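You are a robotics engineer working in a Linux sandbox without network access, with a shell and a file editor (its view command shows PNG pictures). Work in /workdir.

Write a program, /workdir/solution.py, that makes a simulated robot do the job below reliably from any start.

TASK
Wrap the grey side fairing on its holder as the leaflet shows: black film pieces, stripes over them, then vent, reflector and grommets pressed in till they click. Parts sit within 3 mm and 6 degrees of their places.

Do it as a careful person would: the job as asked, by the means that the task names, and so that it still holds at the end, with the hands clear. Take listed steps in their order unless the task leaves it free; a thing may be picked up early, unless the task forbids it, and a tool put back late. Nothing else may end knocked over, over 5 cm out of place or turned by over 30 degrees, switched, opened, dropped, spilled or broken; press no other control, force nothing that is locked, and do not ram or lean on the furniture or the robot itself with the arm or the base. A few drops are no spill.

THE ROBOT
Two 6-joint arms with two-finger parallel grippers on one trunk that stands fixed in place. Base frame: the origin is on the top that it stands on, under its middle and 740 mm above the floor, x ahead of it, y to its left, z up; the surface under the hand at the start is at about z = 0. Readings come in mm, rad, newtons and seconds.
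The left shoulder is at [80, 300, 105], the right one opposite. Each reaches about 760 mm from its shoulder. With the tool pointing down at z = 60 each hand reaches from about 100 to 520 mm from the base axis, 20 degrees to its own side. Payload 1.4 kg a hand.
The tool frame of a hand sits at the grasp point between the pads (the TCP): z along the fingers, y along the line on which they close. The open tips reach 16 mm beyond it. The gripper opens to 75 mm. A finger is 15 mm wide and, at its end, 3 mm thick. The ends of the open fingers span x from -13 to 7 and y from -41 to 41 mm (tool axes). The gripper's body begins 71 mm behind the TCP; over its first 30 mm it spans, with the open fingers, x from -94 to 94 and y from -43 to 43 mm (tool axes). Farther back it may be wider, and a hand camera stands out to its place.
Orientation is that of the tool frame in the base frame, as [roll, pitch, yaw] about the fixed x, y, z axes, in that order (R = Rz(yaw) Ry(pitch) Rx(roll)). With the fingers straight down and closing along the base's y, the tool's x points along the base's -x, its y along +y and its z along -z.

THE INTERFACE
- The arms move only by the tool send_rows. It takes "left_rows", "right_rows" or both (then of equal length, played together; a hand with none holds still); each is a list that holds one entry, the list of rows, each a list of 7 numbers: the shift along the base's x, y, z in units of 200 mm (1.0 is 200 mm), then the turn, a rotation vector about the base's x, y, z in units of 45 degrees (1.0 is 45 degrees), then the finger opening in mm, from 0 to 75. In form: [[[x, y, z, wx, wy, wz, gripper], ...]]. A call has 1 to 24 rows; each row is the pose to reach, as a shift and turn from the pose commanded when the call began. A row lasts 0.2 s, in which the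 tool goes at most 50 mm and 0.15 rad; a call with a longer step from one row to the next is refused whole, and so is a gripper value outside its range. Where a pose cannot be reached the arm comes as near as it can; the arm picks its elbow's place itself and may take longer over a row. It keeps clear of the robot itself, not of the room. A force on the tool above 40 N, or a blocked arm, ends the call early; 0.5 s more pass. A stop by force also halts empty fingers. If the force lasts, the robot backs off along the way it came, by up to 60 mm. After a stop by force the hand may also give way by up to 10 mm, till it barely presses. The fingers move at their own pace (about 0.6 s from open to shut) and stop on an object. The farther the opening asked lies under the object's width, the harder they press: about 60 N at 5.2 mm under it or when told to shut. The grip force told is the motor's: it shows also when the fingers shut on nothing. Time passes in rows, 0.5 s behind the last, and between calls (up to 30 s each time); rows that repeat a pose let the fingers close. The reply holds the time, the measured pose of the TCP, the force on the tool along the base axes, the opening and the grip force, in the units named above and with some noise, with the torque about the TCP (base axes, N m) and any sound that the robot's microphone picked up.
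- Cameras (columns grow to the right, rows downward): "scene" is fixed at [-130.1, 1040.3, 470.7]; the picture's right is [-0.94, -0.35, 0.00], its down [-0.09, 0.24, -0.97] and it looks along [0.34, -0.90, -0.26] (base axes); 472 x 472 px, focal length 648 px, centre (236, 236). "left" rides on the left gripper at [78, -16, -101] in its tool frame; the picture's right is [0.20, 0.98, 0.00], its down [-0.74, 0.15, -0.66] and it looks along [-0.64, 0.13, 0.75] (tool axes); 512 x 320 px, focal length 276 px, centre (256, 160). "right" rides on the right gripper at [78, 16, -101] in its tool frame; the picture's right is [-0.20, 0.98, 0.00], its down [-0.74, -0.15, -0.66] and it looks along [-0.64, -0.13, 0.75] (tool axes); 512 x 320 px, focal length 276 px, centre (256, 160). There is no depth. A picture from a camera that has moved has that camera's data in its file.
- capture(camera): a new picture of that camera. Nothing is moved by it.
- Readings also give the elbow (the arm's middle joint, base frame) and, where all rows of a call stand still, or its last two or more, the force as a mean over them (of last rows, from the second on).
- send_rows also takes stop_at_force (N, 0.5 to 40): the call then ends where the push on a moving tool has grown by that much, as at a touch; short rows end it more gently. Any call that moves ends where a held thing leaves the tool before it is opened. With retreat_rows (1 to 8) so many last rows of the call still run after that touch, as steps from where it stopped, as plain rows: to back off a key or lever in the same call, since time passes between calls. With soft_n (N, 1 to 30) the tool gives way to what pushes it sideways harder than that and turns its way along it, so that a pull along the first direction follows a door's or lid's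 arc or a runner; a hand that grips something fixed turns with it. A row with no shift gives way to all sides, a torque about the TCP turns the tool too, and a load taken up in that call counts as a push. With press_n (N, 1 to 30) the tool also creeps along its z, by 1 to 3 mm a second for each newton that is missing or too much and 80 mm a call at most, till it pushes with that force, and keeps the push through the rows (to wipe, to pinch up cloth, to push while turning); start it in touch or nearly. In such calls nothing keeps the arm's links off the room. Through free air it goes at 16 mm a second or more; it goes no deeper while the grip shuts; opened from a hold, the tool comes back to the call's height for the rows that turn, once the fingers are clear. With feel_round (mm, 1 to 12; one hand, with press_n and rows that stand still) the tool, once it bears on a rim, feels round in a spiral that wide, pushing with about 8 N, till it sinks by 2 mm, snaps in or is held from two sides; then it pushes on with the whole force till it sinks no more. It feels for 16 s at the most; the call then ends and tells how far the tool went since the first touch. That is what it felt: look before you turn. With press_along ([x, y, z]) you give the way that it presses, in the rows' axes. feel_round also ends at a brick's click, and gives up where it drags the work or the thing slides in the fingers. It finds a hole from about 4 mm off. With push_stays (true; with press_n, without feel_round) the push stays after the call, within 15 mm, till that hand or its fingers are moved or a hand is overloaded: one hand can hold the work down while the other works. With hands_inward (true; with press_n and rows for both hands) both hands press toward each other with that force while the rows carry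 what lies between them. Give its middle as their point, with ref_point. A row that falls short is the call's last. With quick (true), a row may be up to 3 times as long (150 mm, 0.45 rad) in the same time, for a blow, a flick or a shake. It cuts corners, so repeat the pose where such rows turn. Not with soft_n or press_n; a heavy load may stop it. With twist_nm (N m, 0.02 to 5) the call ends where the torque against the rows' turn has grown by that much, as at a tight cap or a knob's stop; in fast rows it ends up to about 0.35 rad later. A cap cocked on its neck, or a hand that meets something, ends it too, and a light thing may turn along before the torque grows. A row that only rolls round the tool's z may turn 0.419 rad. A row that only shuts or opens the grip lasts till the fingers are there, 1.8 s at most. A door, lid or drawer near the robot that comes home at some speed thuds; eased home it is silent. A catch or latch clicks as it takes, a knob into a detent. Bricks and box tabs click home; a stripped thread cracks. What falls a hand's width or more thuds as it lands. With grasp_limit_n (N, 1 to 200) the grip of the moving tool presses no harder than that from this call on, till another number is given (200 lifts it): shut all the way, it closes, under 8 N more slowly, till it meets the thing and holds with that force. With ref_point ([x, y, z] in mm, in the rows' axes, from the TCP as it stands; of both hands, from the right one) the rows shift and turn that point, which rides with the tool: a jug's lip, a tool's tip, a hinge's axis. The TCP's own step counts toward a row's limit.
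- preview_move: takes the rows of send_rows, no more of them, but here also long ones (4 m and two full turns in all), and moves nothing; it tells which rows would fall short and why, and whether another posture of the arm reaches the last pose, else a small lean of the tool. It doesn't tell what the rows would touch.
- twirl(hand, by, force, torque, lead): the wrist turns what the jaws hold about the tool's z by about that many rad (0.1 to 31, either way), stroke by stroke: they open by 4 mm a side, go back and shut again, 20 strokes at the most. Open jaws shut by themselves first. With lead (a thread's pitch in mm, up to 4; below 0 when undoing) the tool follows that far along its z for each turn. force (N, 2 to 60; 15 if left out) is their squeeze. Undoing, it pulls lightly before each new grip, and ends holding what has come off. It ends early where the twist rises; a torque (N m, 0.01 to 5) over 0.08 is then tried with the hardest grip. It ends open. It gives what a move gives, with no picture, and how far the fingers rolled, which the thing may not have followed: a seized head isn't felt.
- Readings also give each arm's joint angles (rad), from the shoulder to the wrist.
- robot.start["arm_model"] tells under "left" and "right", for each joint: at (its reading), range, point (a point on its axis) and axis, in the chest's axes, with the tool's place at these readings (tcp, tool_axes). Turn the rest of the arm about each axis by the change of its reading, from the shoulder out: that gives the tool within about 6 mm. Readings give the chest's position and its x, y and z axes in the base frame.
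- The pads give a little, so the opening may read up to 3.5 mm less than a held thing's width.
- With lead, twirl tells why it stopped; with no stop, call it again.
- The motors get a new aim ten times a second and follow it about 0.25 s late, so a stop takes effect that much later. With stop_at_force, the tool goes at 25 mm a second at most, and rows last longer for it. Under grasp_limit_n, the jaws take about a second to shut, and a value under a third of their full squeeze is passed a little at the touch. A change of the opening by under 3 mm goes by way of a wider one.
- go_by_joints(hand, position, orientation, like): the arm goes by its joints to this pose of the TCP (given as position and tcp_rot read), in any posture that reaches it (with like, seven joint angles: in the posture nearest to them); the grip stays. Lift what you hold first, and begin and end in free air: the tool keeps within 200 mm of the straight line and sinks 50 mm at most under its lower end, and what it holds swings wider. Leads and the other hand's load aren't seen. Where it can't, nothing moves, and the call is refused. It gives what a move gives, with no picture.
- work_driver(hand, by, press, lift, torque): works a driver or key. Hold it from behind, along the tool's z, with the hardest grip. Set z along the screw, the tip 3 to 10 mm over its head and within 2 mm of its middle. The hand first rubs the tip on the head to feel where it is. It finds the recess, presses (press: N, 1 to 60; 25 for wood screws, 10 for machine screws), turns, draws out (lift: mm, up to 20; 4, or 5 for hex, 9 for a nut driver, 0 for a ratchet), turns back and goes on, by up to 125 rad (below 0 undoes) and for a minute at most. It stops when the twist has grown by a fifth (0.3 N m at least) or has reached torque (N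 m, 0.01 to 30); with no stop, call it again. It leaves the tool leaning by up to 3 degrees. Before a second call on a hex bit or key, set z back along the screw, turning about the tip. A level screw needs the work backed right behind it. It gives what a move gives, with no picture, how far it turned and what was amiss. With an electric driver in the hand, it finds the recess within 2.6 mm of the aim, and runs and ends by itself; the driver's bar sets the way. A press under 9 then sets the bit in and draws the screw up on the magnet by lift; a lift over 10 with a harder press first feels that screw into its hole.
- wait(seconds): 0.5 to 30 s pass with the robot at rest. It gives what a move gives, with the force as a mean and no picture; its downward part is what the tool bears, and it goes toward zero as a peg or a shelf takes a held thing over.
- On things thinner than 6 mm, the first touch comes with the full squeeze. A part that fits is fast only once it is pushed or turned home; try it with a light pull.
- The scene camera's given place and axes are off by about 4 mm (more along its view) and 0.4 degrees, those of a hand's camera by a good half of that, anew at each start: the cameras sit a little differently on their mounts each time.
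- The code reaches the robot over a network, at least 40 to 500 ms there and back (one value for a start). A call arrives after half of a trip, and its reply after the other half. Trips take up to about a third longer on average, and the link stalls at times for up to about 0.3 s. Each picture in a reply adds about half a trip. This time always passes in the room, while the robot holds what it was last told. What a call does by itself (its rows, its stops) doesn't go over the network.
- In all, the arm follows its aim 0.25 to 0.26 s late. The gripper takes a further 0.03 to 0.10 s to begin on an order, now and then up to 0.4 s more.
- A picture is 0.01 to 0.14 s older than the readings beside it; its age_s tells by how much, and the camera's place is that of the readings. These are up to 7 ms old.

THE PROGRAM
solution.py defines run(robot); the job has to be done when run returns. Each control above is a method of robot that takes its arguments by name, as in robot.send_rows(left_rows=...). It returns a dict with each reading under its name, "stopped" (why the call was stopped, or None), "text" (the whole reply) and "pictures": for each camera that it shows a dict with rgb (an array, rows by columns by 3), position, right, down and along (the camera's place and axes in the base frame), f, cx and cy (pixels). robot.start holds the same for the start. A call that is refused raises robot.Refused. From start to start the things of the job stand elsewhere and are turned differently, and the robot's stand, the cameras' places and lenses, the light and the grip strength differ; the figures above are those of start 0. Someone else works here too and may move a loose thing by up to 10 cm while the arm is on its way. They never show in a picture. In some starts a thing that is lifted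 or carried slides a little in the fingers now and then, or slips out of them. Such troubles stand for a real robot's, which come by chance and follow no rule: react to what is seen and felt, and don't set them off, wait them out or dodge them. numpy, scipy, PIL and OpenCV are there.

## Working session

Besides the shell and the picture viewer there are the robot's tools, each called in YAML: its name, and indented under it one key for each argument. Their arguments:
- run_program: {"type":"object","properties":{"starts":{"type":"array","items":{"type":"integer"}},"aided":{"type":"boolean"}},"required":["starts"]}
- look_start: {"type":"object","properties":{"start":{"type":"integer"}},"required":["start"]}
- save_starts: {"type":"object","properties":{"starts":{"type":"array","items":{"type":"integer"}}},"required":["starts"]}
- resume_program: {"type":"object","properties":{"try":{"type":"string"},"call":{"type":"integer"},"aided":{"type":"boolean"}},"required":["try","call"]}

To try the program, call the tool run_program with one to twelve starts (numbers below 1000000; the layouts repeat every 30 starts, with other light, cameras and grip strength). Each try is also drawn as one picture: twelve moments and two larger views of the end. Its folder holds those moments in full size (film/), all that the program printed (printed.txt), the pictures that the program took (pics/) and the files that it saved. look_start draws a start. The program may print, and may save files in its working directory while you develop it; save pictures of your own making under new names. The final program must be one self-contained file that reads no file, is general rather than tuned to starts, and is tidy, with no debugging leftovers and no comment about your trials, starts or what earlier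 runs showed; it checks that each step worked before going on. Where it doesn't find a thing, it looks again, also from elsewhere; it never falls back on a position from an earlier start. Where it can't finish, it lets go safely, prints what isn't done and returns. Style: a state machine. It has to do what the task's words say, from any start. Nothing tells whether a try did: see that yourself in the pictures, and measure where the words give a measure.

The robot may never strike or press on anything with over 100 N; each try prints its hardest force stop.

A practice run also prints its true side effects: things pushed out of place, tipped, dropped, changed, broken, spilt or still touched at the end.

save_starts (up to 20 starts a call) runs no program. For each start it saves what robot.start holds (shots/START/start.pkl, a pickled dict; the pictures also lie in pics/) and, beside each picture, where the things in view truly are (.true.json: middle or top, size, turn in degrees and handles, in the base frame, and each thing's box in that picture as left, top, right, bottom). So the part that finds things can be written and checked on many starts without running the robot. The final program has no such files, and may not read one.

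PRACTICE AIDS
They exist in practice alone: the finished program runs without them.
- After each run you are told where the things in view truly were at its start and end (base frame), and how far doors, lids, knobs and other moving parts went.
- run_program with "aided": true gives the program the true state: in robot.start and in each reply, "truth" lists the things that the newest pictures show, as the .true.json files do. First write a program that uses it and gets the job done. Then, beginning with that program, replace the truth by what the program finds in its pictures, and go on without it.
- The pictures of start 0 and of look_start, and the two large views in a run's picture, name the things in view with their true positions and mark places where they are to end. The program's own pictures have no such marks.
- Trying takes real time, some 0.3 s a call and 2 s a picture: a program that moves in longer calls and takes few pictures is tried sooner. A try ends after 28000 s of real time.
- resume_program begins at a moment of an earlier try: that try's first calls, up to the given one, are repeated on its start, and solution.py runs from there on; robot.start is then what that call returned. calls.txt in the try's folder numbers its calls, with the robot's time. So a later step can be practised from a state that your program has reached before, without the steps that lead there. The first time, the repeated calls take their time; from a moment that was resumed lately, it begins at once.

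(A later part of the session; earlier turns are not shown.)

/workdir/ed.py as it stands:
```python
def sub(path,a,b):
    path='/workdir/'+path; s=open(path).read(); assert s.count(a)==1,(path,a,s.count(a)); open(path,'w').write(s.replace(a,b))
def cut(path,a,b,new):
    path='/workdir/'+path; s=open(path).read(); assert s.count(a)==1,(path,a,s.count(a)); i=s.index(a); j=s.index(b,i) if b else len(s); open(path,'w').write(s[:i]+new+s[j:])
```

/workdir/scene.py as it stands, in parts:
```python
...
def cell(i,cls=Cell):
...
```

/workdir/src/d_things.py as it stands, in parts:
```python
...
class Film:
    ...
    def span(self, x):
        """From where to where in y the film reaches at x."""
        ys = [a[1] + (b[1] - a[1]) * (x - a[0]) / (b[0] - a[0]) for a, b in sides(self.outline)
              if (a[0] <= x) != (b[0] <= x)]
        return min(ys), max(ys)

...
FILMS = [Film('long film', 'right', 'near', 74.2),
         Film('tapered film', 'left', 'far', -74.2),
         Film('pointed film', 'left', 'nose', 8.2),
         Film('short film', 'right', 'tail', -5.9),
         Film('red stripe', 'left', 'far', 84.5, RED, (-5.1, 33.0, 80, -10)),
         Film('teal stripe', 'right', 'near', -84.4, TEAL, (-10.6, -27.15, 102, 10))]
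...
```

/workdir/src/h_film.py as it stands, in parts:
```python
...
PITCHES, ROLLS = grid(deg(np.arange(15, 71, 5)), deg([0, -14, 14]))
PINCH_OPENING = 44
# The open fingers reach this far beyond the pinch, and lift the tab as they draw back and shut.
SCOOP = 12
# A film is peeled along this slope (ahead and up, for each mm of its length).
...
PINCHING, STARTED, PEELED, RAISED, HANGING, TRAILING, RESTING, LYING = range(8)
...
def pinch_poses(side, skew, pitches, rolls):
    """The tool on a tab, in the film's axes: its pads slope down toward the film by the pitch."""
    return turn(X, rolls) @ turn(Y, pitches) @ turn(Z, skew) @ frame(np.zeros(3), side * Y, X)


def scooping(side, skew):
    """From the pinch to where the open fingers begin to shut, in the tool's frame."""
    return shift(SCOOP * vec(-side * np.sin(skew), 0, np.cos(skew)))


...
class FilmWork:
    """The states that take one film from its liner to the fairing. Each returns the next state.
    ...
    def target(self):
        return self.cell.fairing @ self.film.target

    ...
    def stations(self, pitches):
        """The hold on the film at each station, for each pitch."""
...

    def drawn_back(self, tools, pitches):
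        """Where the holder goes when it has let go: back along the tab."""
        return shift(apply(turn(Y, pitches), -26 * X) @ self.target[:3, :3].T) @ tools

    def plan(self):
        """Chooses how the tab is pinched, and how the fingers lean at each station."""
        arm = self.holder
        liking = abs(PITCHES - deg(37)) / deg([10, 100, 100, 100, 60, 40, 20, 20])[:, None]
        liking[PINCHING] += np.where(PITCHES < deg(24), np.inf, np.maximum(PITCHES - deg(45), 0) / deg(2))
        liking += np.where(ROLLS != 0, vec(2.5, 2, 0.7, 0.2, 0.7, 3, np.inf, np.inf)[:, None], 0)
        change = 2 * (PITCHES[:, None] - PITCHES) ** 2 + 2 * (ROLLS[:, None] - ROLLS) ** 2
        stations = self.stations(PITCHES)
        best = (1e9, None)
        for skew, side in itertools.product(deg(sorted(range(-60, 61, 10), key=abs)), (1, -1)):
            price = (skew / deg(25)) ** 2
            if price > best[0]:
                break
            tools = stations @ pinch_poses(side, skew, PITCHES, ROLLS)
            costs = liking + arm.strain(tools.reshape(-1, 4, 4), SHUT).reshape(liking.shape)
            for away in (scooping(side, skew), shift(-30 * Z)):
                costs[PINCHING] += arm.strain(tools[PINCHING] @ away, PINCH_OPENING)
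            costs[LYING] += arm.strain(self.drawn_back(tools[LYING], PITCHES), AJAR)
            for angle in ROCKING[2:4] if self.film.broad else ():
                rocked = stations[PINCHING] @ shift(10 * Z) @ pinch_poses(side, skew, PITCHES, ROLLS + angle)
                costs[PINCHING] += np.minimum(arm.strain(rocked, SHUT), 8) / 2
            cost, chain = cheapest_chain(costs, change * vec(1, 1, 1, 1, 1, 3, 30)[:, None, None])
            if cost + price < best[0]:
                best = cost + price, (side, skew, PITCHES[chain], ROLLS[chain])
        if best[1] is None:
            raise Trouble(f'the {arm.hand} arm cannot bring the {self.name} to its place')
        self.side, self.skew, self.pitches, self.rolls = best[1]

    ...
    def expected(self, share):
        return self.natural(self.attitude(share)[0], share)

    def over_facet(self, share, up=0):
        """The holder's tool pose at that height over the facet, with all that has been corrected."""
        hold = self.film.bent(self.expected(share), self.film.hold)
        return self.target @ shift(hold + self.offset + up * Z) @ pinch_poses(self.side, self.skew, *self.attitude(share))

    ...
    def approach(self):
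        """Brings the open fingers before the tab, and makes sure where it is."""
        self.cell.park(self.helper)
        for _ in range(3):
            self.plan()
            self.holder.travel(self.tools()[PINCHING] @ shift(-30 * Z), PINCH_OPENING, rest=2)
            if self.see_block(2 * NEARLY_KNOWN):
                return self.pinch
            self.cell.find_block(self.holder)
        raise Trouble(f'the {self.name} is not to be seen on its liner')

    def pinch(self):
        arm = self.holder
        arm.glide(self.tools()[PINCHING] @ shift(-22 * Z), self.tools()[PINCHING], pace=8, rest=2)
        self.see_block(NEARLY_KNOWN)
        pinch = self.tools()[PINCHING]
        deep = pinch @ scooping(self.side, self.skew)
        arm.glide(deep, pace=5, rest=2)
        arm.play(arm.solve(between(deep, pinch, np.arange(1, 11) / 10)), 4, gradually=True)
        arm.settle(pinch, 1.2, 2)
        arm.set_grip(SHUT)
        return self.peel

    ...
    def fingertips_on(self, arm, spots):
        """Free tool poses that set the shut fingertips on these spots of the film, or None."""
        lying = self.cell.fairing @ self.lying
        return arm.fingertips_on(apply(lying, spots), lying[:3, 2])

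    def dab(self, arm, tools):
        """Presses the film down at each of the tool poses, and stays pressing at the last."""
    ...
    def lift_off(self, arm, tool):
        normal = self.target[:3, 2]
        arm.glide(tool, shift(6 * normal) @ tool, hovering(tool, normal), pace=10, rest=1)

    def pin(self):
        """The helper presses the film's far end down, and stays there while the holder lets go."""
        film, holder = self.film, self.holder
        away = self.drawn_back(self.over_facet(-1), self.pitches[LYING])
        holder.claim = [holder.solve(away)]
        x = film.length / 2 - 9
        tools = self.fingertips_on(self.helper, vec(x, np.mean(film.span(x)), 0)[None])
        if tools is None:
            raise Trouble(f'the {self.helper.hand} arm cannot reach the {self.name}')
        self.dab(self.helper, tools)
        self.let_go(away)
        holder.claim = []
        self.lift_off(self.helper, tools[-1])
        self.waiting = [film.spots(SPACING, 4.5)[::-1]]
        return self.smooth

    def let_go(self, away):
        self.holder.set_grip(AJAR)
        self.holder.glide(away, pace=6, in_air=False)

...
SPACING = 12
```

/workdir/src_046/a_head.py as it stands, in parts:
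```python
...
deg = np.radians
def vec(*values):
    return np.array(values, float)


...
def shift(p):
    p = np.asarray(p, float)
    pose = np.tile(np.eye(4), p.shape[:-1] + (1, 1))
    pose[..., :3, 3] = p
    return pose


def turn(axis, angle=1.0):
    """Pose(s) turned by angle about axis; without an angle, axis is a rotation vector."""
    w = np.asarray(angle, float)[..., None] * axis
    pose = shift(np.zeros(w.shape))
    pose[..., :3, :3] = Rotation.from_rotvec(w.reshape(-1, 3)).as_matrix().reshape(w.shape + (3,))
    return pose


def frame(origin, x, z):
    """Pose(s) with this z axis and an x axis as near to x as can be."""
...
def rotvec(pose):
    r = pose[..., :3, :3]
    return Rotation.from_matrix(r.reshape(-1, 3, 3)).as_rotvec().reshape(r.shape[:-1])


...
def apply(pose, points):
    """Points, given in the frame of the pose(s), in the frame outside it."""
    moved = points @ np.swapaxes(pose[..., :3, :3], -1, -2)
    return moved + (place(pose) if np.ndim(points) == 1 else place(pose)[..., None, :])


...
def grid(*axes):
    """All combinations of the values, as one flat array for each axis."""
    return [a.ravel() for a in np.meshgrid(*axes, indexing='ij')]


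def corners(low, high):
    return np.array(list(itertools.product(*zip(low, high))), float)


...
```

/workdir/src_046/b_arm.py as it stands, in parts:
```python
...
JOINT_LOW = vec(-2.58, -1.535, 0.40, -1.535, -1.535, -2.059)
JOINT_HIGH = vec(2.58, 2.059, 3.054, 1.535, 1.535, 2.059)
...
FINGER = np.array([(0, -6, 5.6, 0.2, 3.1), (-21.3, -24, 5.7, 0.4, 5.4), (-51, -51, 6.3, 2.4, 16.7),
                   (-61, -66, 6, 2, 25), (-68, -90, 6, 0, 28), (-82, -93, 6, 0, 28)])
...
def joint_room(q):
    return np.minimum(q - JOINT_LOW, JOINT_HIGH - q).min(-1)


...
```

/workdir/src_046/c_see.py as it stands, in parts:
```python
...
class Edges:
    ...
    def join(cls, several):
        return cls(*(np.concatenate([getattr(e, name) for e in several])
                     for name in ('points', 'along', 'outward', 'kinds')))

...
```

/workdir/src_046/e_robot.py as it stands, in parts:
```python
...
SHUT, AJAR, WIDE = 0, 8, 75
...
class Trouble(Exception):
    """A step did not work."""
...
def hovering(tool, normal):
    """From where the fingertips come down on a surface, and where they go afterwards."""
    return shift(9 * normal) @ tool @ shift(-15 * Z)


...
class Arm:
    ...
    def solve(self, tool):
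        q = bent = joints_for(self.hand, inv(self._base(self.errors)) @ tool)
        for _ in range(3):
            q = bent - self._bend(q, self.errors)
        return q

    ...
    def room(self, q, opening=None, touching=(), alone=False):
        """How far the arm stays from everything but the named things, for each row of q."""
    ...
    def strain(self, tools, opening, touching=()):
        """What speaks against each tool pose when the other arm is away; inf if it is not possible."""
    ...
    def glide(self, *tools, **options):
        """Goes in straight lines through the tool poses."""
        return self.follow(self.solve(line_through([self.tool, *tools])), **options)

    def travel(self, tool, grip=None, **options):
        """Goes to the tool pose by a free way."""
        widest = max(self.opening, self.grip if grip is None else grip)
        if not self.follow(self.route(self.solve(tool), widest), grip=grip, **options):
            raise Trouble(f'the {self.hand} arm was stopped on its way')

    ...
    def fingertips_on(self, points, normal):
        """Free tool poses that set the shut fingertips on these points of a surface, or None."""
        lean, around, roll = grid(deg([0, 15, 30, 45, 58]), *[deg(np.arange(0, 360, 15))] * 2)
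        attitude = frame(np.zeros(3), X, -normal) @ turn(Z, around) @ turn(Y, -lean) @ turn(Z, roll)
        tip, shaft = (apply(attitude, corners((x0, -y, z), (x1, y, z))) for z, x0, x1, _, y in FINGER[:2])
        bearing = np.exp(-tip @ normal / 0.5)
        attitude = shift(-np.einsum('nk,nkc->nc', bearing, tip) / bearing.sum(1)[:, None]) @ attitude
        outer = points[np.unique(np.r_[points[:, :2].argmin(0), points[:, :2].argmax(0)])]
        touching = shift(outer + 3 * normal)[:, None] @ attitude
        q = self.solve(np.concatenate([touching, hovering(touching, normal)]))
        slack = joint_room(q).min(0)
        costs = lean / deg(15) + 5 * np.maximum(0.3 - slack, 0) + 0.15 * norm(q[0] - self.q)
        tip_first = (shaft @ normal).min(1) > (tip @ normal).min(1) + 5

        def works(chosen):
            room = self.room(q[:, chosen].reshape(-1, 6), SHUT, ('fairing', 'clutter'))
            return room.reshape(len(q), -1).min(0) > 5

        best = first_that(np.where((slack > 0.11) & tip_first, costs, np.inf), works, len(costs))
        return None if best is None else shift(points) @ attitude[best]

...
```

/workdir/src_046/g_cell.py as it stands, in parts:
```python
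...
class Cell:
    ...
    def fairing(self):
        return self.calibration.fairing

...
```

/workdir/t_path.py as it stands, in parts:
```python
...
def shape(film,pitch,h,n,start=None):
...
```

```bash
cd /workdir; python3 - <<'E'
from ed import *
p='src/h_film.py'
cut(p,'    def pin(self)','    def let_go(','''    def pin_poses(self):
        """The helper's poses for pressing down as much of the film's far end as it reaches, or None."""
        film = self.film
        xs = film.length / 2 - np.arange(9, max(0.3 * film.free, 19), 9)
        spots = np.c_[xs, [np.mean(film.span(x)) for x in xs], 0 * xs]
        reached = (self.fingertips_on(self.helper, spots[:count]) for count in range(len(xs), 0, -1))
        return next((tools for tools in reached if tools is not None), None)

    def pin(self):
        """The helper presses the film's far end down, and stays there while the holder lets go."""
        holder = self.holder
        away = self.drawn_back(self.over_facet(-1), self.pitches[LYING])
        holder.claim = [holder.solve(away)]
        tools = self.pin_poses()
        if tools is None:
            raise Trouble(f'the {self.helper.hand} arm cannot reach the {self.name}')
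        self.dab(self.helper, tools)
        self.let_go(away)
        holder.claim = []
        self.lift_off(self.helper, tools[-1])
        self.waiting = [self.film.spots(SPACING, 4.5)[::-1]]
        return self.smooth

''')
E
cat > t_plan.py <<'E'
from scene import *
import sys,time
for i in map(int,sys.argv[1:] or range(30)):
    c=cell(i); out=[]
    for f in FILMS:
        if f.hand not in c.blocks: out.append('?'); continue
        w=FilmWork(c,f)
        try: w.plan()
        except Trouble: out.append('FAIL'); continue
        s="%+d p%d/%d/%d s%d"%(w.side,*np.degrees(w.pitches[[0,6,7]]).round(),round(np.degrees(w.skew)))+('r' if w.rolls.any() else '')
        h=w.holder; h.q=h.solve(w.over_facet(-1)); h.opening=h.grip=0; w.shape=w.expected(-1)
        away=w.drawn_back(w.over_facet(-1),w.pitches[LYING])
        h.claim=[h.solve(away)]
        t=w.pin_poses()
        s+=(' NOPIN' if t is None else ' %dl%.0f'%(len(t),np.degrees(np.arccos(min(1,-t[0][:3,2]@w.target[:3,2])))))
        h.claim=[]
        out.append(s)
    print(i,'|'.join(out),flush=True)
E
python3 build.py; (python3 t_plan.py $(seq 0 14) > /tmp/p1.txt &  python3 t_plan.py $(seq 15 29) > /tmp/p2.txt; wait); cat /tmp/p1.txt /tmp/p2.txt; cat scene.py
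```

```text
0 +1 p45/55/45 s20 5l15|+1 p65/35/35 s0r 4l15|+1 p55/45/45 s10r 2l30|+1 p35/55/55 s0 1l58|-1 p45/50/50 s-10 2l30|FAIL
1 +1 p35/35/35 s0 5l0|-1 p35/40/40 s0 4l15|-1 p35/55/55 s20 2l45|+1 p35/55/55 s0 2l58|-1 p35/40/40 s0 2l30|+1 p35/35/35 s-10 2l0
2 +1 p35/35/35 s0 5l0|-1 p35/50/50 s0 4l15|-1 p35/60/60 s20 2l45|+1 p35/50/50 s0 2l58|-1 p35/40/40 s0 2l30|+1 p35/45/45 s-30 2l15
3 +1 p35/35/35 s0 5l0|-1 p35/40/40 s0 4l15|-1 p35/55/55 s20 2l45|+1 p35/40/40 s-20 2l30|-1 p35/40/40 s0 2l30|+1 p35/35/35 s-10 2l0
4 +1 p35/35/35 s0 5l0|+1 p45/35/35 s30 4l15|-1 p35/60/60 s10 2l45|+1 p35/45/45 s-30 2l30|-1 p35/40/40 s0 2l30|+1 p35/35/35 s-10 2l0
5 +1 p35/35/35 s0 5l0|+1 p35/35/35 s20 4l15|-1 p40/55/55 s0 2l45|+1 p35/55/55 s-20 2l58|-1 p40/40/40 s0 2l30|+1 p35/35/35 s-10 2l0
6 +1 p35/35/35 s0 5l0|-1 p35/40/40 s0 4l15|-1 p35/40/40 s20 2l30|+1 p35/60/60 s-10 1l45|-1 p35/40/40 s0 2l30|+1 p35/35/35 s0 2l0
7 +1 p35/50/50 s10 5l15|+1 p35/35/35 s10 4l15|+1 p35/45/45 s10 2l30|+1 p35/45/45 s-30 2l58|+1 p35/35/35 s0 2l15|+1 p35/35/35 s-10 2l15
8 +1 p35/35/35 s0 5l0|-1 p35/40/40 s0 4l15|-1 p35/40/40 s20 2l30|+1 p35/40/40 s-20 2l30|-1 p35/40/40 s0 2l30|+1 p35/35/35 s0 2l0
9 +1 p35/35/35 s20 5l0|FAIL|-1 p40/65/65 s0 2l58|+1 p35/65/65 s0 NOPIN|-1 p40/35/35 s10 2l15|+1 p35/35/35 s0 2l0
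10 +1 p35/35/35 s0 5l0|+1 p35/35/35 s20 4l15|-1 p35/50/50 s10 2l30|+1 p35/45/45 s-30 2l30|-1 p35/40/40 s0 2l30|+1 p35/35/35 s0 2l0
11 +1 p35/35/35 s0 5l0|+1 p35/35/35 s30 4l15|-1 p35/55/55 s0 2l45|+1 p35/45/45 s-30 2l30|-1 p35/40/40 s0 2l30|+1 p35/35/35 s0 2l0
12 +1 p35/35/35 s0 5l0|-1 p35/40/40 s0 4l15|-1 p35/55/55 s0 2l45|+1 p35/55/55 s-20 2l58|-1 p35/40/40 s0 2l30|+1 p35/35/35 s-10 2l0
13 +1 p35/35/35 s0 5l0|-1 p35/40/40 s0 4l15|-1 p35/60/60 s20 2l45|+1 p35/65/65 s0 NOPIN|-1 p35/40/40 s0 2l30|+1 p35/35/35 s0 2l0
14 +1 p35/35/35 s0 5l0|-1 p35/40/40 s0 4l15|-1 p35/55/55 s0 2l45|+1 p35/60/60 s-20 1l45|-1 p35/40/40 s0 2l30|+1 p35/35/35 s0 2l0
15 +1 p35/35/35 s0 5l0|+1 p35/40/40 s20 4l15|-1 p35/65/65 s0 2l58|+1 p35/55/55 s0 1l58|-1 p35/40/40 s0 2l30|+1 p35/40/40 s-10 2l0
16 +1 p35/35/35 s0 5l0|+1 p35/35/35 s20 4l15|-1 p35/65/65 s0 2l58|+1 p35/40/40 s-20 2l30|-1 p35/40/40 s0 2l30|+1 p35/35/35 s0 2l0
17 +1 p35/35/35 s0 5l0|-1 p35/45/45 s0 4l15|-1 p35/55/55 s20 2l45|+1 p35/40/40 s-20 2l30|-1 p35/40/40 s0 2l30|+1 p35/35/35 s-10 2l0
18 +1 p35/35/35 s0 5l0|+1 p35/35/35 s30 4l15|-1 p35/65/70 s0 2l58|+1 p35/55/55 s0 2l58|-1 p35/40/40 s0 2l30|+1 p35/35/35 s0 2l0
19 +1 p35/35/35 s0 5l0|-1 p35/40/40 s0 4l15|-1 p35/40/40 s30 2l30|+1 p35/55/55 s0 2l58|-1 p35/40/40 s0 2l30|+1 p35/35/35 s-10 2l0
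20 +1 p40/40/40 s30 5l0|+1 p35/35/35 s10 4l15|-1 p40/50/50 s-10 2l30|+1 p35/65/65 s0 NOPIN|+1 p35/35/35 s0 2l15|+1 p35/65/65 s-20 2l30
21 +1 p35/35/35 s0 5l0|+1 p35/25/25 s10 4l15|-1 p45/55/60 s-30r 2l30|+1 p35/55/55 s0 2l58|+1 p45/35/35 s30 2l15|+1 p35/35/35 s-10 2l0
22 +1 p35/35/35 s0 5l0|-1 p40/40/40 s0 4l15|-1 p35/45/45 s0 2l30|+1 p35/40/40 s-20 2l30|-1 p35/40/40 s0 2l30|+1 p35/35/35 s-10 2l0
23 +1 p35/35/35 s0 5l0|+1 p45/35/35 s10 4l15|-1 p35/60/60 s-10 2l45|+1 p35/45/45 s-20 2l45|-1 p35/40/40 s0 2l30|+1 p35/40/40 s-10 2l0
24 +1 p35/35/35 s0 5l0|+1 p35/35/35 s10 4l15|-1 p35/60/60 s-10 2l45|+1 p35/60/60 s0 1l58|-1 p35/40/40 s0 2l30|+1 p35/40/40 s-10 2l0
25 +1 p35/35/35 s0 5l0|+1 p40/25/25 s20 4l15|-1 p45/50/50 s-20r 2l30|+1 p35/40/40 s-20 2l30|-1 p55/40/40 s0 2l30|+1 p35/35/35 s-10 2l0
26 +1 p35/35/35 s0 5l0|+1 p35/25/25 s30 4l15|-1 p45/45/45 s-10 2l30|+1 p35/55/55 s0 2l58|-1 p40/40/40 s0 2l30|+1 p35/35/35 s-10 2l0
27 +1 p35/35/35 s0 5l0|-1 p40/40/40 s0 4l15|-1 p35/45/45 s-10 2l30|+1 p35/40/40 s-20 2l30|-1 p35/40/40 s0 2l30|+1 p35/35/35 s-10 2l0
28 +1 p35/35/35 s0 5l0|-1 p40/40/40 s0 4l15|-1 p35/65/65 s0 2l58|+1 p35/60/60 s-10 1l45|-1 p35/40/40 s0 2l30|+1 p35/35/35 s-20 2l0
29 +1 p35/35/35 s0 5l0|+1 p35/40/40 s20 4l15|-1 p35/65/70 s-10 2l58|+1 p35/55/55 s-20 2l58|-1 p35/40/40 s0 2l30|+1 p35/50/50 s-20 2l15
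"""a Cell with the true poses of a layout, for planning tests"""
from core import *
import pickle, tl
np.set_printoptions(precision=2,suppress=True,linewidth=200)
FIX={7:(318,-241),13:(318,9),17:(318,9),26:(318,9)}
RB={8:(451,-378,-96),21:(454,-399,-87),23:(459,-430,-90)}
class R:
    def __init__(s,i): s.start=pickle.load(open(f'/workdir/shots/{i}/start.pkl','rb'))
def cell(i,cls=Cell):
    c=cls(R(i)); T=tl.things(i); f=[t for t in T if 'grey side' in t['name']]
    if f: F=shift([*f[0]['centre'][:2],0])
    else:
        for n,off in (('slotted rack',(67,-524)),('fittings board',(157,11)),('side fairing leaflet',(351,11))):
            g=[t for t in T if t['name']==n]
            if g: F=shift([*(vec(*g[0]['centre'][:2])-off),0]); break
    if i in FIX: F=shift([*FIX[i],0])
    c.calibration.fairing=F@turn(Z,deg(-90)); c.bench.set_fairing(c.fairing); del c.bench.solids['unknown']
    for t in T:
        if t['name']=='liner block':
            h='left' if t['centre'][1]>F[1,3] else 'right'; c.blocks[h]=shift([*t['centre'][:2],0])@turn(Z,deg(t['yaw']+90)); c.bench.set_block(h,c.blocks[h])
    if i in RB: c.set_block('right',shift([*RB[i][:2],0])@turn(Z,deg(RB[i][2]+90)))
    c.things=T
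    return c

def why(a,q,opening):
    c,r=a.balls(q[None],opening); d={n:(s.distance(c[0])-r) for n,s in a.bench.solids.items()}; n=min(d,key=lambda n:d[n].min())
    return f'q {np.degrees(q).round()} jroom {joint_room(q):.2f} room {a.room(q[None],opening,alone=True)[0]:.1f} {n} {d[n].min():.1f} ball {d[n].argmin()}/{len(r)}'
```

```bash
cd /workdir; cat src/b_arm.py; cat > t_f.py <<'E'
from scene import *
import sys
i,k=map(int,sys.argv[1:3]); c=cell(i); f=FILMS[k]; w=FilmWork(c,f); arm=w.holder
print(c.fairing[:2,3],c.blocks[f.hand][:2,3],np.degrees(rotvec(c.blocks[f.hand])))
st=w.stations(PITCHES)
for side in (1,-1):
  for skew in range(-70,71,10):
    tools=st@pinch_poses(side,deg(skew),PITCHES,ROLLS)
    s=arm.strain(tools.reshape(-1,4,4),SHUT).reshape(8,-1)
    s[0]+=np.where(PITCHES<deg(24),np.inf,0)
    for away in (scooping(side,deg(skew)),shift(-30*Z)): s[0]+=arm.strain(tools[0]@away,PINCH_OPENING)
    s[6:,ROLLS!=0]=np.inf
    aw=s[7]+arm.strain(w.drawn_back(tools[7],PITCHES),AJAR)
    print(side,skew,np.isfinite(s).sum(1),np.isfinite(aw).sum(),np.degrees(PITCHES[np.isfinite(s[7])]).round())
E
python3 t_f.py 0 5; python3 t_f.py 9 1
```

```text
# --------------------------------------------------------------------------- shape of an arm

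SIDE = {'left': 1, 'right': -1}
JOINT_AXES = (Z, Y, Y, Y, X, Z)
JOINT_LOW = vec(-2.58, -1.535, 0.40, -1.535, -1.535, -2.059)
JOINT_HIGH = vec(2.58, 2.059, 3.054, 1.535, 1.535, 2.059)
LINKS = np.array([(20, 0, 0), (0, 0, 264.03), (-60.03, 0, 245), (0, 0, 74.04), (0, 0, 0)], float)
WRIST_TO_TIP = vec(44, 0, 182.28)
TIP_TO_TCP = shift([0, 0, -16])
LINK_MASSES = ((1, 1.4, (0, 0, 132)), (2, 1.0, (-30, 0, 122)), (3, 0.45, (0, 0, 37)),
               (4, 0.4, (0, 0, 0)), (5, 0.7, (15, 0, 70)))
# Balls (link, x, y, z, radius) that cover the arm behind the gripper.
ARM_BALLS = np.array([(1, 0, 0, 90, 48), (1, 0, 0, 150, 48), (1, 0, 0, 210, 52), (2, -15, 0, 0, 68),
                      (2, -60, 0, 50, 52), (2, -60, 0, 105, 44), (2, -60, 0, 155, 42),
                      (2, -60, 0, 200, 42), (3, 0, 0, 0, 50), (3, -62, 0, 66, 54),
                      (5, 0, 0, -5, 40), (5, 0, 0, 28, 38), (5, 0, 0, 60, 38)], float)
WRIST_BALL = 9
# Cuts through a finger of the shut gripper: z, then from where to where it reaches in x and in y.
FINGER = np.array([(0, -6, 5.6, 0.2, 3.1), (-21.3, -24, 5.7, 0.4, 5.4), (-51, -51, 6.3, 2.4, 16.7),
                   (-61, -66, 6, 2, 25), (-68, -90, 6, 0, 28), (-82, -93, 6, 0, 28)])
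GRIPPER_BODY = ((-93, -44, -102), (5, 44, -80))


def shoulder(hand):
    return vec(60, 300 * SIDE[hand], 105)


def link_poses(hand, q):
    """Poses of the six links and, last, of the tool, for joint angles q[..., 6]."""
    poses = [shift(shoulder(hand)) @ turn(Z, q[..., 0])]
    for joint in range(1, 6):
        poses.append(poses[-1] @ shift(LINKS[joint - 1]) @ turn(JOINT_AXES[joint], q[..., joint]))
    return poses + [poses[-1] @ shift(WRIST_TO_TIP)]


def joints_for(hand, tool):
    """Joint angles that put the tool at the pose(s); out of reach, the elbow is past its limit."""
    wrist = apply(tool, -WRIST_TO_TIP) - shoulder(hand)
    swing = np.arctan2(wrist[..., 1], wrist[..., 0])
    m = turn(Z, -swing) @ tool
    pitch = (np.arctan2(m[..., 0, 2], m[..., 2, 2]) + 1) % (2 * np.pi) - 1
    out = norm(wrist[..., :2]) - LINKS[0, 0] - LINKS[3, 2] * np.sin(pitch)
    up = wrist[..., 2] - LINKS[3, 2] * np.cos(pitch)
    upper, fore = norm(LINKS[1:3])
    bend = np.arccos(np.clip((out ** 2 + up ** 2 - upper ** 2 - fore ** 2) / (2 * upper * fore), -1, 1))
    lift = np.arctan2(out, up) - np.arctan2(fore * np.sin(bend), upper + fore * np.cos(bend))
    elbow = bend - np.arctan2(LINKS[2, 0], LINKS[2, 2])
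    return np.stack([swing, lift, elbow, pitch - lift - elbow, np.arcsin(np.clip(-m[..., 1, 2], -1, 1)),
                     np.arctan2(m[..., 1, 0], m[..., 1, 1])], -1)


def joint_room(q):
    return np.minimum(q - JOINT_LOW, JOINT_HIGH - q).min(-1)


def gravity_torques(hand, q):
    poses = link_poses(hand, q)
    torques = np.zeros(q.shape)
    for link, mass, centre in LINK_MASSES:
        centre = apply(poses[link], vec(*centre))
        for joint in range(1, link + 1):
            moment = np.cross(centre - place(poses[joint]), -9.81e-3 * mass * Z)
            torques[..., joint] += (moment * (poses[joint][..., :3, :3] @ JOINT_AXES[joint])).sum(-1)
    return torques


def finger_pieces(opening):
    """Convex pieces (their corners, tool frame) of both fingers, from the tips back."""
    pieces = []
    for sign in (1, -1):
        rings = [[(x, sign * (opening / 2 + y), z) for x in (x0, x1) for y in (y0, y1)]
                 for z, x0, x1, y0, y1 in FINGER]
        pieces += [np.array(a + b) for a, b in zip(rings, rings[1:])]
    return pieces


def gripper_balls(hand, opening):
    """Balls (x, y, z, radius; tool frame) on the gripper, with more room the farther from the tips."""
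    balls = []
    for z in (0, -4, -9, -16, -25, -36, -48, -60, -68, -80):
        x0, x1, y0, y1 = (np.interp(-z, -FINGER[:, 0], column) for column in FINGER.T[1:])
        for x in np.linspace(x0, x1, 2 + int((x1 - x0) / 24)):
            balls += [(x, sign * (opening / 2 + y), z, -0.07 * z) for sign in (1, -1) for y in (y0, y1)]
    balls += [(x, y, -92, 16) for x in (-86, -57, -29, 0) for y in (-36, 0, 36)]
    side = SIDE[hand]
    return np.array(balls + [(81, -16 * side, -122, 24), (45, -12 * side, -126, 14), (10, -6 * side, -128, 14)])


def gripper_bulk(hand, opening):
    """Coarser balls on the gripper, as wide as the robot's guard against meeting itself takes it."""
    return np.array([(-48, 0, -72, 73), (81, -17 * SIDE[hand], -126, 34), (35, -10 * SIDE[hand], -126, 16)]
                    + [(x, sign * opening / 2, z, r) for x, z, r in ((0, -6, 5), (-8, -22, 15)) for sign in (1, -1)])


[ 268. -191.] [ 399. -511.] [0. 0. 5.]
1 -70 [ 3 16 36 36  6  2  0  0] 0 []
1 -60 [10 24 36 36 11  4  0  0] 0 []
1 -50 [10 24 36 36 13  6  0  0] 0 []
1 -40 [22 35 36 36 18  8  0  0] 0 []
1 -30 [30 36 36 36 20  7  0  0] 0 []
1 -20 [20 35 36 36 20  8  0  0] 0 []
1 -10 [10 20 34 34 19  9  1  0] 0 []
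1 0 [ 0 13 29 30 20 12  3  0] 0 []
1 10 [ 0  9 22 23 21 13  4  3] 2 [60. 65. 70.]
1 20 [ 0  4 11  7 22 22  8  9] 7 [30. 35. 40. 45. 50. 55. 60. 65. 70.]
1 30 [ 0  0  0  0 20 26 10 10] 9 [25. 30. 35. 40. 45. 50. 55. 60. 65. 70.]
1 40 [ 0  0  0  0 11 17  8  9] 7 [30. 35. 40. 45. 50. 55. 60. 65. 70.]
1 50 [0 0 0 0 6 8 0 6] 0 [45. 50. 55. 60. 65. 70.]
1 60 [0 0 0 0 0 0 0 0] 0 []
1 70 [0 0 0 0 0 0 0 0] 0 []
-1 -70 [ 0  0 16 16  0  0  0  0] 0 []
-1 -60 [ 0  6 19 19  4  0  0  0] 0 []
-1 -50 [ 0  8 19 19  9  0  0  0] 0 []
-1 -40 [ 2  7 17 17 12  0  0  0] 0 []
-1 -30 [ 1  9 14 14 14  0  0  0] 0 []
-1 -20 [ 0  5  9  9 11  0  0  0] 0 []
-1 -10 [0 1 4 4 5 0 0 0] 0 []
-1 0 [0 0 1 1 1 0 0 0] 0 []
-1 10 [0 0 0 0 0 0 0 0] 0 []
-1 20 [0 0 0 0 0 0 0 0] 0 []
-1 30 [0 0 0 0 0 0 0 0] 0 []
-1 40 [0 0 0 0 0 0 0 0] 0 []
-1 50 [0 0 0 0 0 0 0 0] 0 []
-1 60 [0 0 0 0 0 0 0 0] 0 []
-1 70 [0 0 0 0 0 0 0 0] 0 []
[318.  59.] [392. 385.] [ 0.  0. 32.]
1 -70 [ 0 12 36 36  0  0  0  0] 0 []
1 -60 [ 0 12 36 36  0  0  0  0] 0 []
1 -50 [10 21 36 36  0  0  0  0] 0 []
1 -40 [23 29 36 36  0  0  0  0] 0 []
1 -30 [28 33 36 36  0  0  0  0] 0 []
1 -20 [30 35 36 36  0  0  0  0] 0 []
1 -10 [30 36 35 35  0  0  0  0] 0 []
1 0 [28 36 34 33  1  0  0  0] 0 []
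1 10 [27 36 31 29  6  1  0  0] 0 []
1 20 [24 35 26 24 13  7  1  0] 0 []
1 30 [19 24 17 14 19 13  3  0] 0 []
1 40 [ 8 12  0  0 25 19  6  2] 0 [30. 35.]
1 50 [ 0  0  0  0 29 23  7  7] 4 [15. 20. 25. 30. 35. 40. 45.]
1 60 [ 0  0  0  0 31 26  9  5] 4 [30. 35. 40. 45. 50.]
1 70 [ 0  0  0  0 31 28  9  0] 0 []
-1 -70 [ 0  0 24 24  0  0  0  0] 0 []
-1 -60 [ 0  9 29 29  0  0  0  0] 0 []
-1 -50 [ 3 13 36 36  0  0  0  0] 0 []
-1 -40 [ 8 19 36 36  0  0  0  0] 0 []
-1 -30 [18 30 36 36  0  0  0  0] 0 []
-1 -20 [21 30 36 36  0  0  0  0] 0 []
-1 -10 [ 1 12 36 35  9  7  0  2] 0 [50. 55.]
-1 0 [ 0  3 21 21 18 22  8  7] 7 [40. 45. 50. 55. 60. 65. 70.]
-1 10 [ 0  0  6  6 24 29 11  7] 7 [40. 45. 50. 55. 60. 65. 70.]
-1 20 [ 0  0  1  1 30 33 12  8] 7 [35. 40. 45. 50. 55. 60. 65. 70.]
-1 30 [ 0  0  0  0 32 35 12  6] 6 [45. 50. 55. 60. 65. 70.]
-1 40 [ 0  0  0  0 34 36 12  7] 7 [40. 45. 50. 55. 60. 65. 70.]
-1 50 [ 0  0  0  0 36 36 12 12] 9 [15. 20. 25. 30. 35. 40. 45. 50. 55. 60. 65. 70.]
-1 60 [ 0  0  0  0 36 36 12 12] 12 [15. 20. 25. 30. 35. 40. 45. 50. 55. 60. 65. 70.]
-1 70 [ 0  0  0  0 36 36 12 12] 12 [15. 20. 25. 30. 35. 40. 45. 50. 55. 60. 65. 70.]
```

```bash
cd /workdir; cat > t_f.py <<'E'
from scene import *
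import sys
i,k,side=map(int,sys.argv[1:4]); c=cell(i); f=FILMS[k]; w=FilmWork(c,f); arm=w.holder
P,Rr=grid(deg(np.arange(15,81,5)),deg([0,-14,14,-25,25]))
st=w.stations(P)
def best(tools,op,mask):
    q=[arm.solve(t) for t in tools]
    j=np.min([joint_room(x) for x in q],0)
    import core
    keep=core.joint_room; core.joint_room=lambda q: np.ones(q.shape[:-1])
    r=np.min([arm.room(x,op,alone=True) for x in q],0); core.joint_room=keep
    s=np.where(mask,np.minimum(j*100,r),-999); b=s.argmax()
    return 'p%2.0f r%3.0f j%5.2f(q%d) room%5.1f'%(np.degrees(P[b]),np.degrees(Rr[b]),j[b],np.minimum(q[0][b]-JOINT_LOW,JOINT_HIGH-q[0][b]).argmin(),r[b])
for skew in map(int,sys.argv[4:]):
    t=st@pinch_poses(side,deg(skew),P,Rr)
    m=(P>deg(24))&(abs(Rr)<deg(15))
    print(skew,'pinch',best([t[0]],44,m),'| +ret',best([t[0],t[0]@scooping(side,deg(skew)),t[0]@shift(-30*Z)],44,m),'| rest',best([t[6]],0,Rr==0),'| lie',best([t[7]],0,Rr==0),'| away',best([t[7],w.drawn_back(t[7],P)],8,Rr==0))
E
python3 t_f.py 0 5 1 -20 -10 -5 0 5 10 20; python3 t_f.py 9 1 1 30 35 40 45 50;  python3 t_f.py 9 1 -1 -20 -15 -10 -5 0 5
```

```text
-20 pinch p50 r-14 j 0.76(q2) room 19.5 | +ret p45 r-14 j 0.68(q2) room 11.6 | rest p80 r  0 j 0.51(q2) room 13.6 | lie p80 r  0 j 0.37(q2) room -6.9 | away p80 r  0 j 0.37(q2) room -6.9
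-10 pinch p75 r-14 j 0.86(q3) room 13.9 | +ret p65 r-14 j 0.91(q3) room  6.3 | rest p80 r  0 j 0.62(q2) room 25.2 | lie p80 r  0 j 0.49(q2) room  1.2 | away p80 r  0 j 0.49(q2) room  1.2
-5 pinch p75 r-14 j 0.75(q3) room 14.4 | +ret p75 r-14 j 0.65(q3) room  3.1 | rest p80 r  0 j 0.61(q3) room 32.5 | lie p80 r  0 j 0.55(q2) room  7.7 | away p80 r  0 j 0.55(q2) room  7.7
0 pinch p80 r-14 j 0.57(q3) room 13.2 | +ret p80 r-14 j 0.47(q3) room  1.7 | rest p80 r  0 j 0.56(q3) room 40.7 | lie p80 r  0 j 0.62(q2) room 13.3 | away p80 r  0 j 0.58(q2) room 12.6
5 pinch p80 r-14 j 0.46(q3) room 11.6 | +ret p80 r-14 j 0.35(q3) room  1.9 | rest p80 r  0 j 0.51(q3) room 42.6 | lie p80 r  0 j 0.65(q3) room 12.8 | away p80 r  0 j 0.53(q3) room 12.1
10 pinch p80 r-14 j 0.34(q3) room  7.0 | +ret p80 r-14 j 0.23(q3) room -3.0 | rest p80 r  0 j 0.46(q3) room 40.9 | lie p80 r  0 j 0.60(q3) room 12.3 | away p80 r  0 j 0.48(q3) room 11.6
20 pinch p80 r-14 j 0.09(q3) room -2.7 | +ret p80 r-14 j-0.05(q3) room-14.2 | rest p80 r  0 j 0.35(q3) room 40.8 | lie p80 r  0 j 0.48(q3) room 11.3 | away p80 r  0 j 0.37(q3) room 10.6
30 pinch p40 r-14 j 0.52(q3) room 20.9 | +ret p45 r-14 j 0.35(q3) room 12.4 | rest p15 r  0 j 0.28(q5) room 28.3 | lie p30 r  0 j-0.06(q5) room  2.3 | away p25 r  0 j-0.11(q5) room -9.7
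35 pinch p40 r-14 j 0.39(q3) room 20.6 | +ret p45 r-14 j 0.23(q3) room 12.0 | rest p15 r  0 j 0.33(q5) room 32.6 | lie p30 r  0 j 0.03(q5) room  4.6 | away p25 r  0 j 0.00(q5) room -5.3
40 pinch p40 r-14 j 0.26(q3) room 20.2 | +ret p45 r-14 j 0.12(q3) room 11.7 | rest p15 r  0 j 0.32(q2) room 36.7 | lie p30 r  0 j 0.10(q5) room  4.2 | away p30 r  0 j 0.02(q5) room  0.7
45 pinch p45 r-14 j 0.14(q3) room 19.6 | +ret p45 r-14 j 0.00(q3) room 11.3 | rest p20 r  0 j 0.35(q5) room 54.6 | lie p35 r  0 j 0.10(q5) room  4.4 | away p35 r  0 j 0.02(q5) room  1.1
50 pinch p50 r-14 j 0.03(q3) room 18.1 | +ret p50 r-14 j-0.11(q3) room  9.2 | rest p20 r  0 j 0.35(q2) room 57.8 | lie p40 r  0 j 0.10(q5) room  4.5 | away p40 r  0 j 0.03(q5) room  1.4
-20 pinch p35 r 14 j 0.20(q5) room 20.5 | +ret p35 r 14 j 0.13(q5) room 10.7 | rest p30 r  0 j-0.52(q3) room 10.2 | lie p45 r  0 j-0.22(q3) room-17.3 | away p40 r  0 j-0.32(q3) room-23.3
-15 pinch p30 r 14 j 0.16(q5) room 19.6 | +ret p25 r 14 j 0.10(q2) room  7.4 | rest p30 r  0 j-0.30(q3) room 23.7 | lie p50 r  0 j-0.08(q3) room -3.3 | away p40 r  0 j-0.17(q3) room-15.7
-10 pinch p25 r 14 j 0.11(q5) room 18.7 | +ret p70 r-14 j 0.03(q5) room  2.5 | rest p25 r  0 j-0.09(q3) room 29.2 | lie p50 r  0 j 0.06(q3) room  4.6 | away p45 r  0 j-0.03(q3) room -3.2
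-5 pinch p80 r-14 j 0.06(q5) room 10.7 | +ret p75 r-14 j 0.02(q5) room  1.1 | rest p25 r  0 j 0.16(q3) room 21.5 | lie p60 r  0 j 0.12(q3) room 10.7 | away p50 r  0 j 0.08(q3) room  6.7
0 pinch p80 r-14 j 0.01(q5) room 11.1 | +ret p80 r-14 j 0.01(q5) room -0.3 | rest p30 r  0 j 0.33(q3) room 39.5 | lie p70 r  0 j 0.15(q3) room 12.4 | away p60 r  0 j 0.14(q3) room  9.1
5 pinch p80 r-14 j-0.04(q5) room 11.6 | +ret p80 r-14 j-0.05(q5) room  0.2 | rest p35 r  0 j 0.44(q3) room 50.4 | lie p80 r  0 j 0.16(q3) room 12.9 | away p70 r  0 j 0.16(q3) room 10.5
```

```bash
cd /workdir; cat > t_g.py <<'E'
from scene import *
import sys
for i in map(int,sys.argv[1:]):
  c=cell(i); f=FILMS[3]; w=FilmWork(c,f); w.plan(); h=w.holder; a=w.helper
  print(i,c.fairing[:2,3],c.blocks['right'][:2,3],np.degrees(rotvec(c.blocks['right']))[2])
  for side in (1,-1):
   for skew in range(-60,61,10):
    P=deg(np.arange(15,81,5)); t=w.stations(P)@pinch_poses(side,deg(skew),P,0*P)
    tp=w.stations(PITCHES)[0]@pinch_poses(side,deg(skew),PITCHES,ROLLS)
    pin=np.isfinite(h.strain(tp,44)+h.strain(tp@shift(-24*Z),44)+h.strain(tp@scooping(side,deg(skew)),44))&(PITCHES>deg(24))
    ok=np.isfinite(h.strain(t[7],0)+h.strain(w.drawn_back(t[7],P),8))
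    if not ok.any() or not pin.any(): continue
    k=ok.argmax(); h.q=h.solve(t[7][k]); h.opening=8; h.claim=[h.solve(w.drawn_back(t[7][k],P[k]))]
    normal=w.target[:3,2]; out=[]
    for x in (f.length/2-9,f.length/2-5):
      pt=apply(w.target,vec(x,np.mean(f.span(x)),0))
      lean,around,roll=grid(deg([30,45,58,68]),*[deg(np.arange(0,360,15))]*2)
      att=frame(np.zeros(3),X,-normal)@turn(Z,around)@turn(Y,-lean)@turn(Z,roll)
      tip,shaft=(apply(att,corners((x0,-y,z),(x1,y,z))) for z,x0,x1,_,y in FINGER[:2])
      b=np.exp(-tip@normal/0.5); att=shift(-np.einsum('nk,nkc->nc',b,tip)/b.sum(1)[:,None])@att
      T=shift(pt+3*normal)@att; q=a.solve(np.array([T,hovering(T,normal)])); sl=joint_room(q).min(0)
      good=np.flatnonzero((sl>0.05)&((shaft@normal).min(1)>(tip@normal).min(1)+5))
      r=np.concatenate([a.room(q[:,g].reshape(-1,6),0,('fairing','clutter')).reshape(2,-1).min(0) for g in np.array_split(good,10)]); b=r.argmax()
      out.append('room %.1f lean %.0f slack %.2f'%(r[b],np.degrees(lean[good[b]]),sl[good[b]]))
    print('  ',side,skew,'pitch %.0f'%np.degrees(P[k]),out)
E
python3 t_g.py 9 13 20 0
```

```text
9 [318.  59.] [ 448. -218.] -4.0
   1 -10 pitch 60 ['room 15.2 lean 68 slack 0.38', 'room 19.0 lean 68 slack 0.37']
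   1 0 pitch 65 ['room 9.7 lean 68 slack 0.36', 'room 13.1 lean 68 slack 0.35']
   1 10 pitch 75 ['room 1.9 lean 68 slack 0.16', 'room 4.8 lean 68 slack 0.17']
   1 20 pitch 80 ['room 1.1 lean 68 slack 0.08', 'room 3.5 lean 68 slack 0.07']
   -1 -30 pitch 60 ['room 22.2 lean 68 slack 0.22', 'room 23.2 lean 68 slack 0.21']
13 [318.   9.] [ 427. -291.] -3.0000000000000004
   1 -30 pitch 55 ['room 21.8 lean 68 slack 0.77', 'room 23.2 lean 58 slack 0.51']
   1 -20 pitch 55 ['room 21.4 lean 68 slack 0.60', 'room 22.6 lean 68 slack 0.77']
   1 -10 pitch 60 ['room 15.2 lean 68 slack 0.52', 'room 19.0 lean 68 slack 0.51']
   1 0 pitch 65 ['room 9.7 lean 68 slack 0.37', 'room 13.1 lean 68 slack 0.38']
   1 10 pitch 65 ['room 9.8 lean 68 slack 0.09', 'room 12.9 lean 68 slack 0.09']
   1 20 pitch 70 ['room 7.0 lean 68 slack 0.17', 'room 9.8 lean 68 slack 0.09']
   1 30 pitch 65 ['room 9.9 lean 68 slack 0.09', 'room 12.4 lean 68 slack 0.09']
20 [ 268. -141.] [ 421. -438.] 2.0
   1 -10 pitch 65 ['room 9.7 lean 68 slack 0.37', 'room 11.5 lean 68 slack 0.55']
   1 0 pitch 65 ['room 9.1 lean 68 slack 0.20', 'room 12.4 lean 68 slack 0.20']
   1 10 pitch 60 ['room 13.7 lean 68 slack 0.20', 'room 16.9 lean 68 slack 0.20']
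   1 20 pitch 65 ['room 10.0 lean 68 slack 0.20', 'room 13.0 lean 68 slack 0.20']
0 [ 268. -191.] [ 399. -511.] 4.999999999999999
   1 -10 pitch 55 ['room 14.7 lean 68 slack 0.52', 'room 18.0 lean 68 slack 0.28']
   1 0 pitch 55 ['room 14.7 lean 68 slack 0.24', 'room 17.7 lean 68 slack 0.52']
   1 10 pitch 60 ['room 13.7 lean 68 slack 0.24', 'room 16.9 lean 68 slack 0.23']
   1 20 pitch 70 ['room 6.6 lean 68 slack 0.24', 'room 9.6 lean 68 slack 0.23']
```

```bash
cd /workdir; python3 - <<'E'
from ed import *
p='src/h_film.py'
sub('src/e_robot.py',"deg([0, 15, 30, 45, 58])","deg([0, 15, 30, 45, 58, 68])")
sub(p,"for away in (scooping(side, skew), shift(-30 * Z)):","for away in (scooping(side, skew), BEFORE_TAB):")
sub(p,"self.holder.travel(self.tools()[PINCHING] @ shift(-30 * Z), PINCH_OPENING, rest=2)","self.holder.travel(self.tools()[PINCHING] @ BEFORE_TAB, PINCH_OPENING, rest=2)")
sub(p,"arm.glide(self.tools()[PINCHING] @ shift(-22 * Z), self.tools()[PINCHING], pace=8, rest=2)","arm.glide(self.tools()[PINCHING] @ shift(-20 * Z), self.tools()[PINCHING], pace=8, rest=2)")
sub(p,"PINCH_OPENING = 44\n","PINCH_OPENING = 44\nBEFORE_TAB = shift(-24 * Z)\n")
sub(p,"deg(sorted(range(-60, 61, 10), key=abs))","deg(sorted(range(-60, 61, 5), key=abs))")
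cut(p,"    def drawn_back(","    def plan(",'''    def drawn_back(self, tools, pitches):
        """Where the holder may go when it has let go: back along the tab, straight or aslant."""
        return np.array([shift(apply(turn(Y, pitches), aside * Y - 22 * X) @ self.target[:3, :3].T) @ tools
                         for aside in (0, -12, 12)])

''')
sub(p,"            costs[LYING] += arm.strain(self.drawn_back(tools[LYING], PITCHES), AJAR)","            costs[LYING] += np.min([arm.strain(away, AJAR) for away in self.drawn_back(tools[LYING], PITCHES)], 0)")
sub(p,'''        away = self.drawn_back(self.over_facet(-1), self.pitches[LYING])
''','''        aways = self.drawn_back(self.over_facet(-1), self.pitches[LYING])
        away = aways[holder.strain(aways, AJAR).argmin()]
''')
sub('t_plan.py',"away=w.drawn_back(w.over_facet(-1),w.pitches[LYING])","aways=w.drawn_back(w.over_facet(-1),w.pitches[LYING]); away=aways[h.strain(aways,AJAR).argmin()]")
E
python3 build.py; time python3 t_plan.py 0 9 13 20 25
```

```text
0 +1 p45/55/50 s20 5l15|+1 p55/35/35 s-10r 4l15|-1 p50/60/60 s-30 2l30|+1 p35/55/55 s-5 2l68|-1 p45/50/50 s-10 2l30|FAIL
9 +1 p35/35/35 s15 5l0|FAIL|-1 p40/65/65 s0 2l58|+1 p35/65/65 s0 1l68|-1 p40/35/35 s5 2l15|+1 p35/35/35 s0 2l0
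13 +1 p35/35/35 s0 5l0|-1 p35/40/40 s0 4l15|-1 p35/60/60 s15 2l45|+1 p35/60/60 s-15 2l68|-1 p35/35/35 s5 2l15|+1 p35/35/35 s0 2l0
20 +1 p35/45/45 s20 5l0|+1 p35/35/35 s5 4l15|+1 p35/45/45 s15 2l30|+1 p35/65/65 s5 1l68|+1 p35/35/35 s0 2l15|+1 p35/60/60 s-15 2l30
25 +1 p35/35/35 s0 5l0|+1 p35/25/25 s20 4l15|-1 p50/45/45 s-15 2l30|+1 p35/40/40 s-20 2l30|-1 p55/35/35 s5 2l15|+1 p35/35/35 s-5 2l0
real	1m47.543s
user	1m45.970s
sys	0m1.728s
```

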